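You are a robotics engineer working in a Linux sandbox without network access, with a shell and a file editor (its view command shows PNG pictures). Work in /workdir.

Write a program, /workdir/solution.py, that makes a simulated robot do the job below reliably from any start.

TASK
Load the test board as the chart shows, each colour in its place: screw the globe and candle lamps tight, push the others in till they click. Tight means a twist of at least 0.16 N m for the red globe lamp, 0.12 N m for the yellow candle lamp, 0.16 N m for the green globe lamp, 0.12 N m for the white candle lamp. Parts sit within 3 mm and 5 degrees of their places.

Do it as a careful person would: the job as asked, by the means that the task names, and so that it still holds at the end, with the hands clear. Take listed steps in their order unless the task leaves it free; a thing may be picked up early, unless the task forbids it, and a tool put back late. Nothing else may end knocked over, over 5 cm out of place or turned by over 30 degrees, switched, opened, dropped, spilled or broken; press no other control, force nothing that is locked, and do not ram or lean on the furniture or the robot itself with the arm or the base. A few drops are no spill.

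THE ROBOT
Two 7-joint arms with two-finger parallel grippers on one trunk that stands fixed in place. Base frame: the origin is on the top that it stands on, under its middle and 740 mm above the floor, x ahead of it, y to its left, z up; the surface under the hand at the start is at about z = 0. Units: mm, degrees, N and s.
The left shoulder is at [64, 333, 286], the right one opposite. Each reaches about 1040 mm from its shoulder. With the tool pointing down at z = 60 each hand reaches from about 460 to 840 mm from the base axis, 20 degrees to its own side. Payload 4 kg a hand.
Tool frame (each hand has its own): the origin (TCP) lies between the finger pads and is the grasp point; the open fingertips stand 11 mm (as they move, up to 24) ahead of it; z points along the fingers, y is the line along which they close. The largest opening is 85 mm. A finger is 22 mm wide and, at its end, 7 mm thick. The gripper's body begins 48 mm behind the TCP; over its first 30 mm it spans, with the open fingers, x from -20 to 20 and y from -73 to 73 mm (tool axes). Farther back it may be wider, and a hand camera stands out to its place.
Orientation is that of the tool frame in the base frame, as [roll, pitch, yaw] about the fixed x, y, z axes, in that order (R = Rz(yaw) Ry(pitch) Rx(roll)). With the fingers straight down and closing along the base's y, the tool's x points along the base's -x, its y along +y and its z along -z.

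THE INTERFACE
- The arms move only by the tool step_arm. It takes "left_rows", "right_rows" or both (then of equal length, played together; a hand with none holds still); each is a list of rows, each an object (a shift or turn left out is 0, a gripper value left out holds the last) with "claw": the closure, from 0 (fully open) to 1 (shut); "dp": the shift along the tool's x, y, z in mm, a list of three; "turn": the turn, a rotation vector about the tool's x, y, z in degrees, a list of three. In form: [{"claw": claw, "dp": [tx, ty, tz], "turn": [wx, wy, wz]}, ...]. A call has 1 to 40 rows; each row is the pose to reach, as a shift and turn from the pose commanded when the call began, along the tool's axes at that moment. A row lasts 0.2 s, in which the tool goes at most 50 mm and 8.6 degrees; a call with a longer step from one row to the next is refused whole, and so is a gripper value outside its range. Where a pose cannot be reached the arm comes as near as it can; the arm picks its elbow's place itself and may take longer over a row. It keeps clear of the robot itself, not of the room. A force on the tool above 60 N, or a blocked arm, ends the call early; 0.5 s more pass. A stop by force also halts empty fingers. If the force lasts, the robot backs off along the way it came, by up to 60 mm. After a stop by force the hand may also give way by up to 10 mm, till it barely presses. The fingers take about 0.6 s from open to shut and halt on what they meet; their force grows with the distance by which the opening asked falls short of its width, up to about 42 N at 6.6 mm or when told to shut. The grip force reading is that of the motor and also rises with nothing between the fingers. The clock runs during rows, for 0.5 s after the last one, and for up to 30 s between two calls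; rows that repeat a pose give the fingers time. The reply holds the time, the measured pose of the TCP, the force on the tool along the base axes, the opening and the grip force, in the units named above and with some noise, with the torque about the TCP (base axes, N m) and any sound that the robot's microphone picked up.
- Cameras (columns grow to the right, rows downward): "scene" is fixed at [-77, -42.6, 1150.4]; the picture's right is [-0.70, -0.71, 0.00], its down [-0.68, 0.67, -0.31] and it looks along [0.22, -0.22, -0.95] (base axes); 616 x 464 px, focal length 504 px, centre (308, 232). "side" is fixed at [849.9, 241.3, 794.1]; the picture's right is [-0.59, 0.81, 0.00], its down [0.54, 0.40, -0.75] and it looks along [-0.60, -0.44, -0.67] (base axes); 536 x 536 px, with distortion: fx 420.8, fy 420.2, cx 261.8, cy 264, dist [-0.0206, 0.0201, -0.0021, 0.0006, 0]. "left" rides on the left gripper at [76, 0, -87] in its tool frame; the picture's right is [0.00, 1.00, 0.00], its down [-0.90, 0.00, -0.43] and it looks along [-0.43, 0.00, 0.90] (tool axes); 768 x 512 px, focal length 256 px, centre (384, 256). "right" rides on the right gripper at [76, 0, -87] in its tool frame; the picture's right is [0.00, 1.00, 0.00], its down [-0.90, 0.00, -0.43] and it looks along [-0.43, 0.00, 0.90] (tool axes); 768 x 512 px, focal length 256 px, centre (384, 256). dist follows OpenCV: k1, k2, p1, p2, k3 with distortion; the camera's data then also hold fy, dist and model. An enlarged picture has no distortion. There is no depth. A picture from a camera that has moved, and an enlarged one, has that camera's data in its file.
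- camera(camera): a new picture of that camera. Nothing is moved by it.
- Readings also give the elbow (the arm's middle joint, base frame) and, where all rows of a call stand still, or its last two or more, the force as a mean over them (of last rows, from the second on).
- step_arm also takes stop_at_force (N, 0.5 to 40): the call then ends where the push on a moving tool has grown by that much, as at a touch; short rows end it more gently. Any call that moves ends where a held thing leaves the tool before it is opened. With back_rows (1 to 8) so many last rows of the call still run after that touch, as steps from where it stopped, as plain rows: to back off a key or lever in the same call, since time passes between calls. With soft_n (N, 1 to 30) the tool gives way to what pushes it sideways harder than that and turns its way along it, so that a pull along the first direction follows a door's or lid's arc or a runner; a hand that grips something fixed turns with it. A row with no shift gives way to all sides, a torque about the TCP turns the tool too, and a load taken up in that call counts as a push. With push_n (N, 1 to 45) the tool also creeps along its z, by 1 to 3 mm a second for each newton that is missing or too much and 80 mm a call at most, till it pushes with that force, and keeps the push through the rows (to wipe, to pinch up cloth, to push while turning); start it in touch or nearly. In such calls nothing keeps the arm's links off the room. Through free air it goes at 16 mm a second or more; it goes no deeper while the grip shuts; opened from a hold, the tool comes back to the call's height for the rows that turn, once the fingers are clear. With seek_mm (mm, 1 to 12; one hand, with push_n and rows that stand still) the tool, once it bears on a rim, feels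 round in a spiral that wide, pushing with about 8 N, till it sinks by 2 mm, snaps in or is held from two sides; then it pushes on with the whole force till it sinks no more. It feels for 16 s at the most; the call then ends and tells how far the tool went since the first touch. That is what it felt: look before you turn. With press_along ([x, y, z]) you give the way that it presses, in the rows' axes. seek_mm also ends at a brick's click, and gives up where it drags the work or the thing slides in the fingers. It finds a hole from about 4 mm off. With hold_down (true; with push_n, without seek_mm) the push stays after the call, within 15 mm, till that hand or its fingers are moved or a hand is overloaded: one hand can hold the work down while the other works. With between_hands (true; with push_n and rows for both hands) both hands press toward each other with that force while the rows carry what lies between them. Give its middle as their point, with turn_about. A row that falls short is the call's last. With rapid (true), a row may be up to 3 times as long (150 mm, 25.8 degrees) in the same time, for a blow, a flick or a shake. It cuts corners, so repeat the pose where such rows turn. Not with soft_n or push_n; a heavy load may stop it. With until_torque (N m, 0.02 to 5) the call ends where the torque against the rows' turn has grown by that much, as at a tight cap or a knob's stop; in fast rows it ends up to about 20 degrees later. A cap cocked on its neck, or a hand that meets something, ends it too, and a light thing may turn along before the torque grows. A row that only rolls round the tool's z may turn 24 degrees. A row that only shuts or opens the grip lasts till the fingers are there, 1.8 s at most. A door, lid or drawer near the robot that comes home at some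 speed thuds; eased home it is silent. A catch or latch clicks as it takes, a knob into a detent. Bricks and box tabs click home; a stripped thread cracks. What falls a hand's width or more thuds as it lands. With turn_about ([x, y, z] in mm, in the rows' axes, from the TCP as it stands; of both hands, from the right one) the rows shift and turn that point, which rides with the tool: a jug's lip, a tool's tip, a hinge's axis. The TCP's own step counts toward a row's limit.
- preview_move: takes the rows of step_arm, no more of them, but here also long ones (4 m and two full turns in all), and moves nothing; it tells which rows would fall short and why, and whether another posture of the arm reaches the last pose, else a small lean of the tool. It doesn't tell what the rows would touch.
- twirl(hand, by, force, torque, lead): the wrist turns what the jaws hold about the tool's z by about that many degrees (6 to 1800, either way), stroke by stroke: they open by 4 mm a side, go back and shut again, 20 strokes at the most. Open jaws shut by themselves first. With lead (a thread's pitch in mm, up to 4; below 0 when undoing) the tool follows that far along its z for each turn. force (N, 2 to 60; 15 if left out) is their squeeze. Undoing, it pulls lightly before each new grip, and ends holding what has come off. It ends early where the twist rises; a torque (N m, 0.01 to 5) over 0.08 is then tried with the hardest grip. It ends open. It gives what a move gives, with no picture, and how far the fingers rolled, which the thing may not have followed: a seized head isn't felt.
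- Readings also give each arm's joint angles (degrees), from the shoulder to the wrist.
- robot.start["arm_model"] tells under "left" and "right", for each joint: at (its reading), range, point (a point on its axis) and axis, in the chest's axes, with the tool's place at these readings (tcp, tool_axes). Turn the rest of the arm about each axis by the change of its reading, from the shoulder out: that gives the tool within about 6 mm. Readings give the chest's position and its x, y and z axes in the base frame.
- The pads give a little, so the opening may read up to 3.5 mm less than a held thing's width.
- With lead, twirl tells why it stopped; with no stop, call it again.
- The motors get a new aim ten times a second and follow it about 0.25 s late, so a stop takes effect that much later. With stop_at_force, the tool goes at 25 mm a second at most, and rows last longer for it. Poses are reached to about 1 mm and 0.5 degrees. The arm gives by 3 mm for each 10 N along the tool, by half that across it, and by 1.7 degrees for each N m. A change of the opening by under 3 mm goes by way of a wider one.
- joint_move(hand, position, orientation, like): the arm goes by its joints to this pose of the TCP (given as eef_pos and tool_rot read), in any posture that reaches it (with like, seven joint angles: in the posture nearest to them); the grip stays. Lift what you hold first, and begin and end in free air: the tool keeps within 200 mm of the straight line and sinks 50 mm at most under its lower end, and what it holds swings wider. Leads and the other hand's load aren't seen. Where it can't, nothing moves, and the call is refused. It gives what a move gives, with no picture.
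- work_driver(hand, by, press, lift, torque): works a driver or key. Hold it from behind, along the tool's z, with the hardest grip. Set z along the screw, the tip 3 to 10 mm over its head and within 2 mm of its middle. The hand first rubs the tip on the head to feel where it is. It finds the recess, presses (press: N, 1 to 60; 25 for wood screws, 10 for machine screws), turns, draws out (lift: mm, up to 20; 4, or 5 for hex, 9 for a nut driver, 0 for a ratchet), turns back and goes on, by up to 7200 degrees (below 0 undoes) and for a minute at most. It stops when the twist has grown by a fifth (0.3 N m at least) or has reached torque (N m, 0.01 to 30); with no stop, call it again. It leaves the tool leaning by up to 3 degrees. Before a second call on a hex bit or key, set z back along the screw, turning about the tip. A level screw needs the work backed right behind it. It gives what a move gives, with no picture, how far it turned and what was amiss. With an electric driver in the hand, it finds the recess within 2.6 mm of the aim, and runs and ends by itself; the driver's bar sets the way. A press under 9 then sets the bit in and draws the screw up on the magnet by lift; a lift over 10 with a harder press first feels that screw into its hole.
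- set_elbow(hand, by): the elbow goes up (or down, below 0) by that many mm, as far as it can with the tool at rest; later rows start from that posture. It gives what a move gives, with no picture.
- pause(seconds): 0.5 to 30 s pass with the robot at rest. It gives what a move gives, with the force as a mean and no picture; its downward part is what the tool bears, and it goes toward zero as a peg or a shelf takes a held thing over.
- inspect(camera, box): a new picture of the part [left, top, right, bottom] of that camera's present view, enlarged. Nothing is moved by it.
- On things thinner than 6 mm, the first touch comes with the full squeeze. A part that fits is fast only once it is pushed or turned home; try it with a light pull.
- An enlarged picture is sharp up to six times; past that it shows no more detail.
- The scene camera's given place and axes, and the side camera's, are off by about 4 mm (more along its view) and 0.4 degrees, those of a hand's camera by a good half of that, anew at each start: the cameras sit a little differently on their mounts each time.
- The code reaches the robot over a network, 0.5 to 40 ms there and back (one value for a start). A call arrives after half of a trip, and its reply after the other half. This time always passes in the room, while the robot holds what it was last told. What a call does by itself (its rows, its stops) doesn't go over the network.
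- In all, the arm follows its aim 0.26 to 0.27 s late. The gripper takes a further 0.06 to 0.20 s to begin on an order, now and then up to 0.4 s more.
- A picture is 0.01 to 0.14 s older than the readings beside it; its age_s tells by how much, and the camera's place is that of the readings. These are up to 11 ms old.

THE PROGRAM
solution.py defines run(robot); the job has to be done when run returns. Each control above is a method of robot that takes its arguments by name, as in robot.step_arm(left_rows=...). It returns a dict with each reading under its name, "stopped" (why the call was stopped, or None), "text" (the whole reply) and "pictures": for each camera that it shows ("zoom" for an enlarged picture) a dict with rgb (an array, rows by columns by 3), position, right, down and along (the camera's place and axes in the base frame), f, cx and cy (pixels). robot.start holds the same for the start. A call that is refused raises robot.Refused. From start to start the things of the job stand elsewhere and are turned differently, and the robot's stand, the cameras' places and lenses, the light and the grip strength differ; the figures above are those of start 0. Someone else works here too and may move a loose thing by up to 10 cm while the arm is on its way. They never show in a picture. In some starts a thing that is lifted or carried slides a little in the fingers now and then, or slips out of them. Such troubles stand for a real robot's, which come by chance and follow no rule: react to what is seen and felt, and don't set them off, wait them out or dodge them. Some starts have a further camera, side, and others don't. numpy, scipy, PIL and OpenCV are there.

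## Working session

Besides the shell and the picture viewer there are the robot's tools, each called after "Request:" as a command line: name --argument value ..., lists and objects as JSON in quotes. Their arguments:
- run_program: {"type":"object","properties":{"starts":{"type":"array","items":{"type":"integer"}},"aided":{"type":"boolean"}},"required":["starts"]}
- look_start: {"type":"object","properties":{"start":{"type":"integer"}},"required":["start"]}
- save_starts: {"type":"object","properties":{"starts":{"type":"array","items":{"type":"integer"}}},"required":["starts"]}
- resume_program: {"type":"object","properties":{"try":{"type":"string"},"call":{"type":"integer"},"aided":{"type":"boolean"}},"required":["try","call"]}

Start 0 reads:
t: 0.0
left_eef_pos: [371.4, -59.6, 258.2]
left_tool_rot: [-180.0, 0.0, 180.0]
left_contact_force: [0.1, 0.2, -0.2]
left_torque: [0.01, 0.0, 0.0]
left_width: 85.0
left_grasp_force: 0.0
left_joint angles: [53.7, 27.9, 4.1, 78.7, -2.0, 73.4, 130.4]
left_elbow: [180.6, 174.5, 657.8]
right_eef_pos: [390.8, -490.5, 312.1]
right_tool_rot: [179.9, 0.0, -180.0]
right_contact_force: [1.0, 0.1, 0.4]
right_torque: [-0.02, -0.04, -0.03]
right_width: 85.2
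right_grasp_force: 0.0
right_joint angles: [8.2, 9.6, 41.0, 97.1, -6.5, 75.7, -146.0]
right_elbow: [132.9, -326.2, 703.6]
chest position: [0.2, 0.1, 285.9]
chest axes: [[1.0, 0.0, 0.0], [0.0, 1.0, 0.0], [0.0, 0.0, 1.0]]
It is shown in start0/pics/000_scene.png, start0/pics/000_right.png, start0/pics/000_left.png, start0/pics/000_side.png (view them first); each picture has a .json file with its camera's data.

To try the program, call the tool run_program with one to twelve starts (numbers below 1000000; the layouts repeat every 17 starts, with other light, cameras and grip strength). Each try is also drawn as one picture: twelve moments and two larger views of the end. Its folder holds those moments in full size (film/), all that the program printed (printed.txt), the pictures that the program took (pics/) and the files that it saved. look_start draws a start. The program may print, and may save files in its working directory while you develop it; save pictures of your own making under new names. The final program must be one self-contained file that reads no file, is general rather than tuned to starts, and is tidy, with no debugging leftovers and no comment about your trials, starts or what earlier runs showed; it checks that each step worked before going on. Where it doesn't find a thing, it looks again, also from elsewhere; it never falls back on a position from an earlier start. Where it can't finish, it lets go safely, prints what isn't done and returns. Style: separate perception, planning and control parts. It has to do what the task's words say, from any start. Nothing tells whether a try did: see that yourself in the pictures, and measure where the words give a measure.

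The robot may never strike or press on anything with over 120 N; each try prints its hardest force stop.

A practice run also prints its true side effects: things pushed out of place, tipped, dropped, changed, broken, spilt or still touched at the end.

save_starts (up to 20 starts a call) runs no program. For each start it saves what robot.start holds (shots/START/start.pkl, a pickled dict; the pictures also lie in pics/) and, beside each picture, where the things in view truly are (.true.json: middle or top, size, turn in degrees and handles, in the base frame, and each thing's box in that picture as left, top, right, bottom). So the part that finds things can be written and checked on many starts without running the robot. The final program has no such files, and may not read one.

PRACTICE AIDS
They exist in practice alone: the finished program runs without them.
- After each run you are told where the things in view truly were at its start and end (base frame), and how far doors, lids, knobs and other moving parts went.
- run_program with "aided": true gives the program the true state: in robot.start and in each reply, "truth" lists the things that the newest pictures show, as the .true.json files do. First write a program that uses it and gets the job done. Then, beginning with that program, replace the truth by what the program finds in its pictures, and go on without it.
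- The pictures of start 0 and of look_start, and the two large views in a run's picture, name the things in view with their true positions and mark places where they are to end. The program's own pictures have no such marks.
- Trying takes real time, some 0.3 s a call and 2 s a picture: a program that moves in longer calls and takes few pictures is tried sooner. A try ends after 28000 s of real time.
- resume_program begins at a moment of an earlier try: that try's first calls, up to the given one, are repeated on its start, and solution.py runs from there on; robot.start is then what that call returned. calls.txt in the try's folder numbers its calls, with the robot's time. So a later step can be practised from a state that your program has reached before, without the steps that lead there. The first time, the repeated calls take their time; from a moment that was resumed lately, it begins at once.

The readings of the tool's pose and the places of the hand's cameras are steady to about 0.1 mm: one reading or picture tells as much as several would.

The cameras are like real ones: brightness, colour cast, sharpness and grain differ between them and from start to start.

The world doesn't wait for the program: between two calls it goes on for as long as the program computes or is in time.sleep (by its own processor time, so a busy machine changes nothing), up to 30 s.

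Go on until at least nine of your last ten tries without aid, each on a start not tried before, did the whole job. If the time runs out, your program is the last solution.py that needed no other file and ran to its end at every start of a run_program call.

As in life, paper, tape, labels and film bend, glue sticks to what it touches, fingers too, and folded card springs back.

```bash
cd /workdir; ls -laR . | head -60; cat start0/pics/*.json; nproc; python3 -c "import cv2, scipy, numpy; print(cv2.__version__, scipy.__version__, numpy.__version__)"
```

```text
.:
total 16
drwxr-xr-x  4 agent agent 4096 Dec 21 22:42 .
drwxr-xr-x 22 root  root  4096 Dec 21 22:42 ..
drwxr-xr-x  2 agent agent 4096 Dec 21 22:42 pics
drwxr-xr-x  3 agent agent 4096 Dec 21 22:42 start0

./pics:
total 8
drwxr-xr-x 2 agent agent 4096 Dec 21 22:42 .
drwxr-xr-x 4 agent agent 4096 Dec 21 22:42 ..

./start0:
total 12
drwxr-xr-x 3 agent agent 4096 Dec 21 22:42 .
drwxr-xr-x 4 agent agent 4096 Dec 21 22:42 ..
drwxr-xr-x 2 agent agent 4096 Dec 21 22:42 pics

./start0/pics:
total 1808
drwxr-xr-x 2 agent agent   4096 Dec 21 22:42 .
drwxr-xr-x 3 agent agent   4096 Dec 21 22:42 ..
-rw-r--r-- 1 agent agent    193 Jan  1  1970 000_left.json
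-rw-r--r-- 1 agent agent 495698 Jan  1  1970 000_left.png
-rw-r--r-- 1 agent agent    193 Jan  1  1970 000_right.json
-rw-r--r-- 1 agent agent 492900 Jan  1  1970 000_right.png
-rw-r--r-- 1 agent agent    195 Jan  1  1970 000_scene.json
-rw-r--r-- 1 agent agent 406847 Jan  1  1970 000_scene.png
-rw-r--r-- 1 agent agent    273 Jan  1  1970 000_side.json
-rw-r--r-- 1 agent agent 419204 Jan  1  1970 000_side.png
{"position": [295.6, -59.0, 344.6], "right": [0.0002, 1.0, -0.0007], "down": [0.9026, 0.0001, 0.4304], "along": [0.4304, -0.0006, -0.9026], "f": 256.0, "cx": 384.0, "cy": 256.0, "age_s": 0.043}{"position": [314.8, -489.6, 398.1], "right": [0.0002, 1.0, 0.0008], "down": [0.9026, -0.0005, 0.4305], "along": [0.4305, 0.0007, -0.9026], "f": 256.0, "cx": 384.0, "cy": 256.0, "age_s": 0.053}{"position": [-77.0, -42.6, 1150.4], "right": [-0.704, -0.7102, 0.0], "down": [-0.6754, 0.6695, -0.3092], "along": [0.2196, -0.2177, -0.951], "f": 504.2, "cx": 308.0, "cy": 232.0, "age_s": 0.042}{"position": [849.9, 241.3, 794.1], "right": [-0.5929, 0.8053, 0.0], "down": [0.5366, 0.395, -0.7457], "along": [-0.6005, -0.4421, -0.6663], "f": 420.8, "cx": 261.8, "cy": 264.0, "fy": 420.2, "dist": [-0.0206, 0.0201, -0.0021, 0.0006, 0], "model": "radial", "age_s": 0.039}2
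4.12.0 1.16.1 2.3.5
```

View /workdir/start0/pics/000_scene.png

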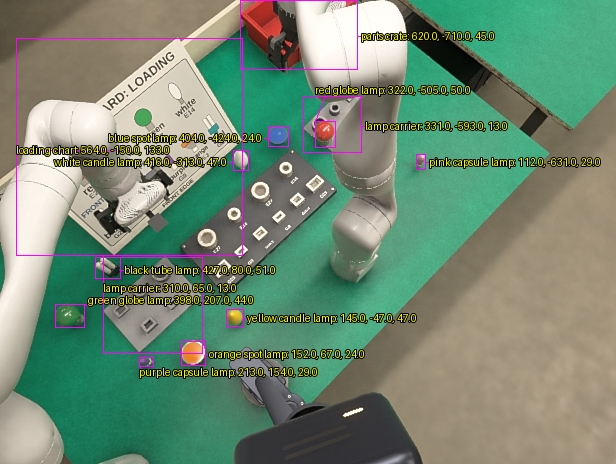

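View /workdir/start0/pics/000_right.png

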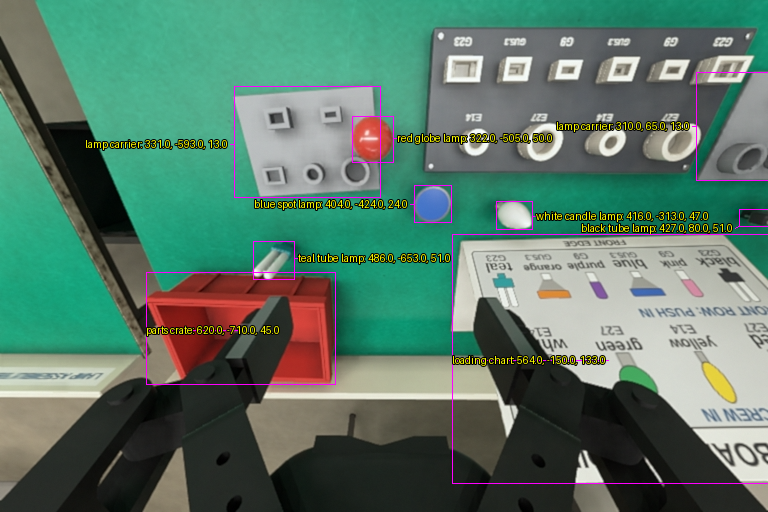

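View /workdir/start0/pics/000_left.png

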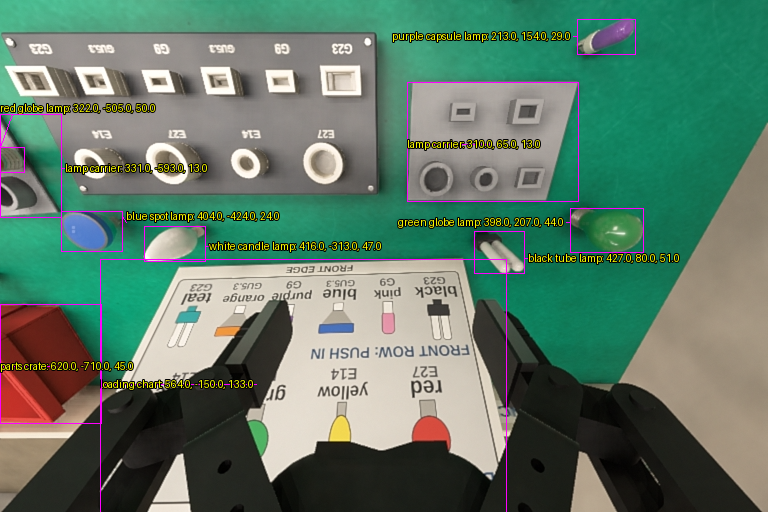

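View /workdir/start0/pics/000_side.png

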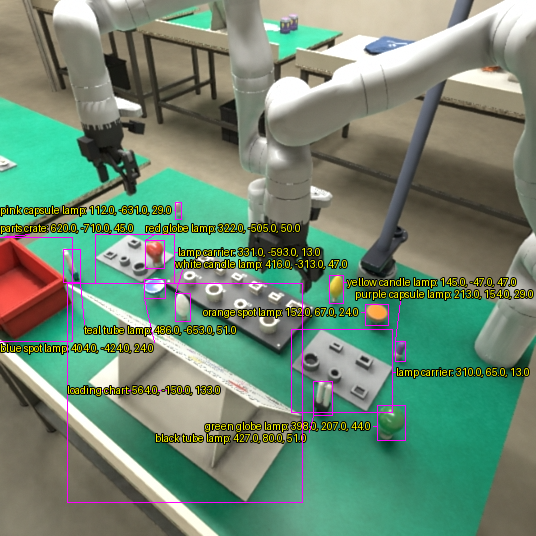

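Request:
save_starts --starts '[0,1,2,3,4,5,6,7,8,9,10,11,12,13,14,15,16]'

```text
shots/0: start.pkl, pics/000_scene.true.json, pics/000_right.true.json, pics/000_left.true.json, pics/000_side.true.json
shots/1: start.pkl, pics/000_scene.true.json, pics/000_right.true.json, pics/000_left.true.json, pics/000_side.true.json
shots/2: start.pkl, pics/000_scene.true.json, pics/000_right.true.json, pics/000_left.true.json, pics/000_side.true.json
shots/3: start.pkl, pics/000_scene.true.json, pics/000_right.true.json, pics/000_left.true.json, pics/000_side.true.json
shots/4: start.pkl, pics/000_scene.true.json, pics/000_right.true.json, pics/000_left.true.json, pics/000_side.true.json
shots/5: start.pkl, pics/000_scene.true.json, pics/000_right.true.json, pics/000_left.true.json, pics/000_side.true.json
shots/6: start.pkl, pics/000_scene.true.json, pics/000_right.true.json, pics/000_left.true.json, pics/000_side.true.json
shots/7: start.pkl, pics/000_scene.true.json, pics/000_right.true.json, pics/000_left.true.json, pics/000_side.true.json
shots/8: start.pkl, pics/000_scene.true.json, pics/000_right.true.json, pics/000_left.true.json, pics/000_side.true.json
shots/9: start.pkl, pics/000_scene.true.json, pics/000_right.true.json, pics/000_left.true.json, pics/000_side.true.json
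shots/10: start.pkl, pics/000_scene.true.json, pics/000_right.true.json, pics/000_left.true.json, pics/000_side.true.json
shots/11: start.pkl, pics/000_scene.true.json, pics/000_right.true.json, pics/000_left.true.json, pics/000_side.true.json
shots/12: start.pkl, pics/000_scene.true.json, pics/000_right.true.json, pics/000_left.true.json, pics/000_side.true.json
shots/13: start.pkl, pics/000_scene.true.json, pics/000_right.true.json, pics/000_left.true.json, pics/000_side.true.json
shots/14: start.pkl, pics/000_scene.true.json, pics/000_right.true.json, pics/000_left.true.json, pics/000_side.true.json
shots/15: start.pkl, pics/000_scene.true.json, pics/000_right.true.json, pics/000_left.true.json, pics/000_side.true.json
shots/16: start.pkl, pics/000_scene.true.json, pics/000_right.true.json, pics/000_left.true.json, pics/000_side.true.json
```

```bash
cd /workdir; ls shots/0 shots/0/pics; cat shots/0/pics/000_scene.true.json; echo; python3 -c "
import pickle
d=pickle.load(open('shots/0/start.pkl','rb'))
for k,v in d.items():
    if k=='pictures':
        for c,p in v.items(): print(c,{a:(b.shape if hasattr(b,'shape') else b) for a,b in p.items()})
    else: print(k,repr(v))
"
```

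```text
shots/0:
pics
start.pkl

shots/0/pics:
000_left.json
000_left.png
000_left.true.json
000_right.json
000_right.png
000_right.true.json
000_scene.json
000_scene.png
000_scene.true.json
000_side.json
000_side.png
000_side.true.json
{"time_s": 0.0, "things": [{"name": "blue spot lamp", "centre": [404.0, -424.0, 24.0], "size": [50.0, 50.0, 47.0], "yaw": -48.0, "tilt": 0, "foot_top_z": [0.0, 47.0], "box": [268, 126, 288, 146]}, {"name": "orange spot lamp", "centre": [152.0, 67.0, 24.0], "size": [50.0, 50.0, 47.0], "yaw": 104.0, "tilt": 0, "foot_top_z": [0.0, 47.0], "box": [181, 341, 205, 365]}, {"name": "pink capsule lamp", "centre": [112.0, -631.0, 29.0], "size": [17.0, 17.0, 58.0], "yaw": 102.0, "tilt": 0, "foot_top_z": [0.0, 58.0], "box": [416, 154, 425, 169]}, {"name": "purple capsule lamp", "centre": [213.0, 154.0, 29.0], "size": [17.0, 17.0, 58.0], "yaw": 55.0, "tilt": 0, "foot_top_z": [0.0, 58.0], "box": [139, 357, 153, 366]}, {"name": "red globe lamp", "centre": [322.0, -505.0, 50.0], "size": [49.0, 49.0, 88.0], "yaw": -112.0, "tilt": 0, "foot_top_z": [6.0, 94.0], "box": [315, 121, 335, 147]}, {"name": "yellow candle lamp", "centre": [145.0, -47.0, 47.0], "size": [35.0, 35.0, 94.0], "yaw": 106.0, "tilt": 0, "foot_top_z": [0.0, 94.0], "box": [226, 309, 243, 326]}, {"name": "green globe lamp", "centre": [398.0, 207.0, 44.0], "size": [49.0, 49.0, 88.0], "yaw": -127.0, "tilt": 0, "foot_top_z": [0.0, 88.0], "box": [55, 304, 84, 327]}, {"name": "white candle lamp", "centre": [416.0, -313.0, 47.0], "size": [35.0, 35.0, 94.0], "yaw": -49.0, "tilt": 0, "foot_top_z": [0.0, 94.0], "box": [233, 150, 248, 170]}, {"name": "black tube lamp", "centre": [427.0, 80.0, 51.0], "size": [32.0, 18.0, 101.0], "yaw": -82.0, "tilt": 0, "foot_top_z": [0.0, 101.0], "box": [95, 257, 120, 278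]}, {"name": "teal tube lamp", "centre": [486.0, -653.0, 51.0], "size": [32.0, 18.0, 101.0], "yaw": 72.0, "tilt": 0, "foot_top_z": [0.0, 101.0]}, {"name": "loading chart", "centre": [564.0, -150.0, 133.0], "size": [420.0, 193.0, 265.0], "yaw": -88.0, "tilt": 0, "foot_top_z": [0.0, 265.0], "box": [16, 38, 242, 255]}, {"name": "lamp carrier", "centre": [310.0, 65.0, 13.0], "size": [184.0, 132.0, 26.0], "yaw": -90.0, "tilt": 0, "foot_top_z": [0.0, 26.0], "box": [103, 257, 202, 353]}, {"name": "lamp carrier", "centre": [331.0, -593.0, 13.0], "size": [184.0, 132.0, 26.0], "yaw": -86.0, "tilt": 0, "foot_top_z": [0.0, 26.0], "box": [303, 96, 361, 152]}, {"name": "parts crate", "centre": [620.0, -710.0, 45.0], "size": [260.0, 170.0, 90.0], "yaw": -92.0, "tilt": 0, "foot_top_z": [0.0, 90.0], "box": [240, 0, 357, 69]}]}
stopped None
text 't: 0.0\nleft_eef_pos: [371.4, -59.6, 258.2]\nleft_tool_rot: [-180.0, 0.0, 180.0]\nleft_contact_force: [0.1, 0.2, -0.2]\nleft_torque: [0.01, 0.0, 0.0]\nleft_width: 85.0\nleft_grasp_force: 0.0\nleft_joint angles: [53.7, 27.9, 4.1, 78.7, -2.0, 73.4, 130.4]\nleft_elbow: [180.6, 174.5, 657.8]\nright_eef_pos: [390.8, -490.5, 312.1]\nright_tool_rot: [179.9, 0.0, -180.0]\nright_contact_force: [1.0, 0.1, 0.4]\nright_torque: [-0.02, -0.04, -0.03]\nright_width: 85.2\nright_grasp_force: 0.0\nright_joint angles: [8.2, 9.6, 41.0, 97.1, -6.5, 75.7, -146.0]\nright_elbow: [132.9, -326.2, 703.6]\nchest position: [0.2, 0.1, 285.9]\nchest axes: [[1.0, 0.0, 0.0], [0.0, 1.0, 0.0], [0.0, 0.0, 1.0]]'
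t 0.0
left_eef_pos [371.4, -59.6, 258.2]
left_tool_rot [-180.0, 0.0, 180.0]
left_contact_force [0.1, 0.2, -0.2]
left_torque [0.01, 0.0, 0.0]
left_width 85.0
left_grasp_force 0.0
left_joint angles [53.7, 27.9, 4.1, 78.7, -2.0, 73.4, 130.4]
left_elbow [180.6, 174.5, 657.8]
right_eef_pos [390.8, -490.5, 312.1]
right_tool_rot [179.9, 0.0, -180.0]
right_contact_force [1.0, 0.1, 0.4]
right_torque [-0.02, -0.04, -0.03]
right_width 85.2
right_grasp_force 0.0
right_joint angles [8.2, 9.6, 41.0, 97.1, -6.5, 75.7, -146.0]
right_elbow [132.9, -326.2, 703.6]
chest position [0.2, 0.1, 285.9]
chest axes [[1.0, 0.0, 0.0], [0.0, 1.0, 0.0], [0.0, 0.0, 1.0]]
scene {'position': (3,), 'right': (3,), 'down': (3,), 'along': (3,), 'f': 504.2, 'cx': 308.0, 'cy': 232.0, 'age_s': 0.042, 'rgb': (464, 616, 3)}
right {'position': (3,), 'right': (3,), 'down': (3,), 'along': (3,), 'f': 256.0, 'cx': 384.0, 'cy': 256.0, 'age_s': 0.053, 'rgb': (512, 768, 3)}
left {'position': (3,), 'right': (3,), 'down': (3,), 'along': (3,), 'f': 256.0, 'cx': 384.0, 'cy': 256.0, 'age_s': 0.043, 'rgb': (512, 768, 3)}
side {'position': (3,), 'right': (3,), 'down': (3,), 'along': (3,), 'f': 420.8, 'cx': 261.8, 'cy': 264.0, 'fy': 420.2, 'dist': (5,), 'model': 'radial', 'age_s': 0.039, 'rgb': (536, 536, 3)}
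arm_model {'left': {'at': [53.71, 27.9, 4.06, 78.7, -1.98, 73.44, 130.44], 'range': [[-175.0, 175.0], [-126.0, 126.0], [-175.0, 175.0], [2.0, 145.0], [-175.0, 175.0], [-117.0, 117.0], [-175.0, 175.0]], 'point': [[60.0, 330.0, -128.3], [64.3, 333.2, 0.0], [127.7, 257.6, 186.0], [181.1, 174.1, 371.7], [305.8, 18.0, 312.1], [371.5, -59.4, 282.0], [371.4, -59.6, 114.5]], 'axis': [[0.0, 0.0, -1.0], [0.8061, 0.5918, 0.0], [0.277, -0.3772, 0.8837], [0.7671, 0.6407, 0.0331], [0.6218, -0.7297, -0.2847], [0.7611, 0.6486, -0.0001], [0.0002, -0.0003, -1.0]], 'slides': [False, False, False, False, False, False, False], 'tcp': [371.5, -59.6, -27.5], 'tool_axes': [[-1.0, 0.0, -0.0002], [0.0, 1.0, -0.0003], [0.0002, -0.0003, -1.0]]}, 'right': {'at': [8.21, 9.57, 40.98, 97.14, -6.54, 75.72, -146.01], 'range': [[-175.0, 175.0], [-126.0, 126.0], [-175.0, 175.0], [2.0, 145.0], [-175.0, 175.0], [-117.0, 117.0], [-175.0, 175.0]], 'point': [[60.0, -330.0, -128.3], [60.8, -335.3, 0.0], [96.3, -336.6, 207.5], [134.3, -326.3, 414.2], [305.2, -433.8, 362.1], [390.4, -491.0, 335.9], [390.6, -490.6, 168.4]], 'axis': [[0.0, 0.0, 1.0], [-0.1428, 0.9898, 0.0], [-0.1645, -0.0237, -0.9861], [0.5322, 0.8396, -0.109], [-0.8036, 0.5415, 0.2471], [0.5591, 0.8291, 0.0014], [-0.0004, -0.0014, 1.0]], 'slides': [False, False, False, False, False, False, False], 'tcp': [390.6, -490.5, 26.4], 'tool_axes': [[-1.0, 0.0001, -0.0004], [0.0001, 1.0, 0.0014], [0.0004, 0.0014, -1.0]]}}
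```

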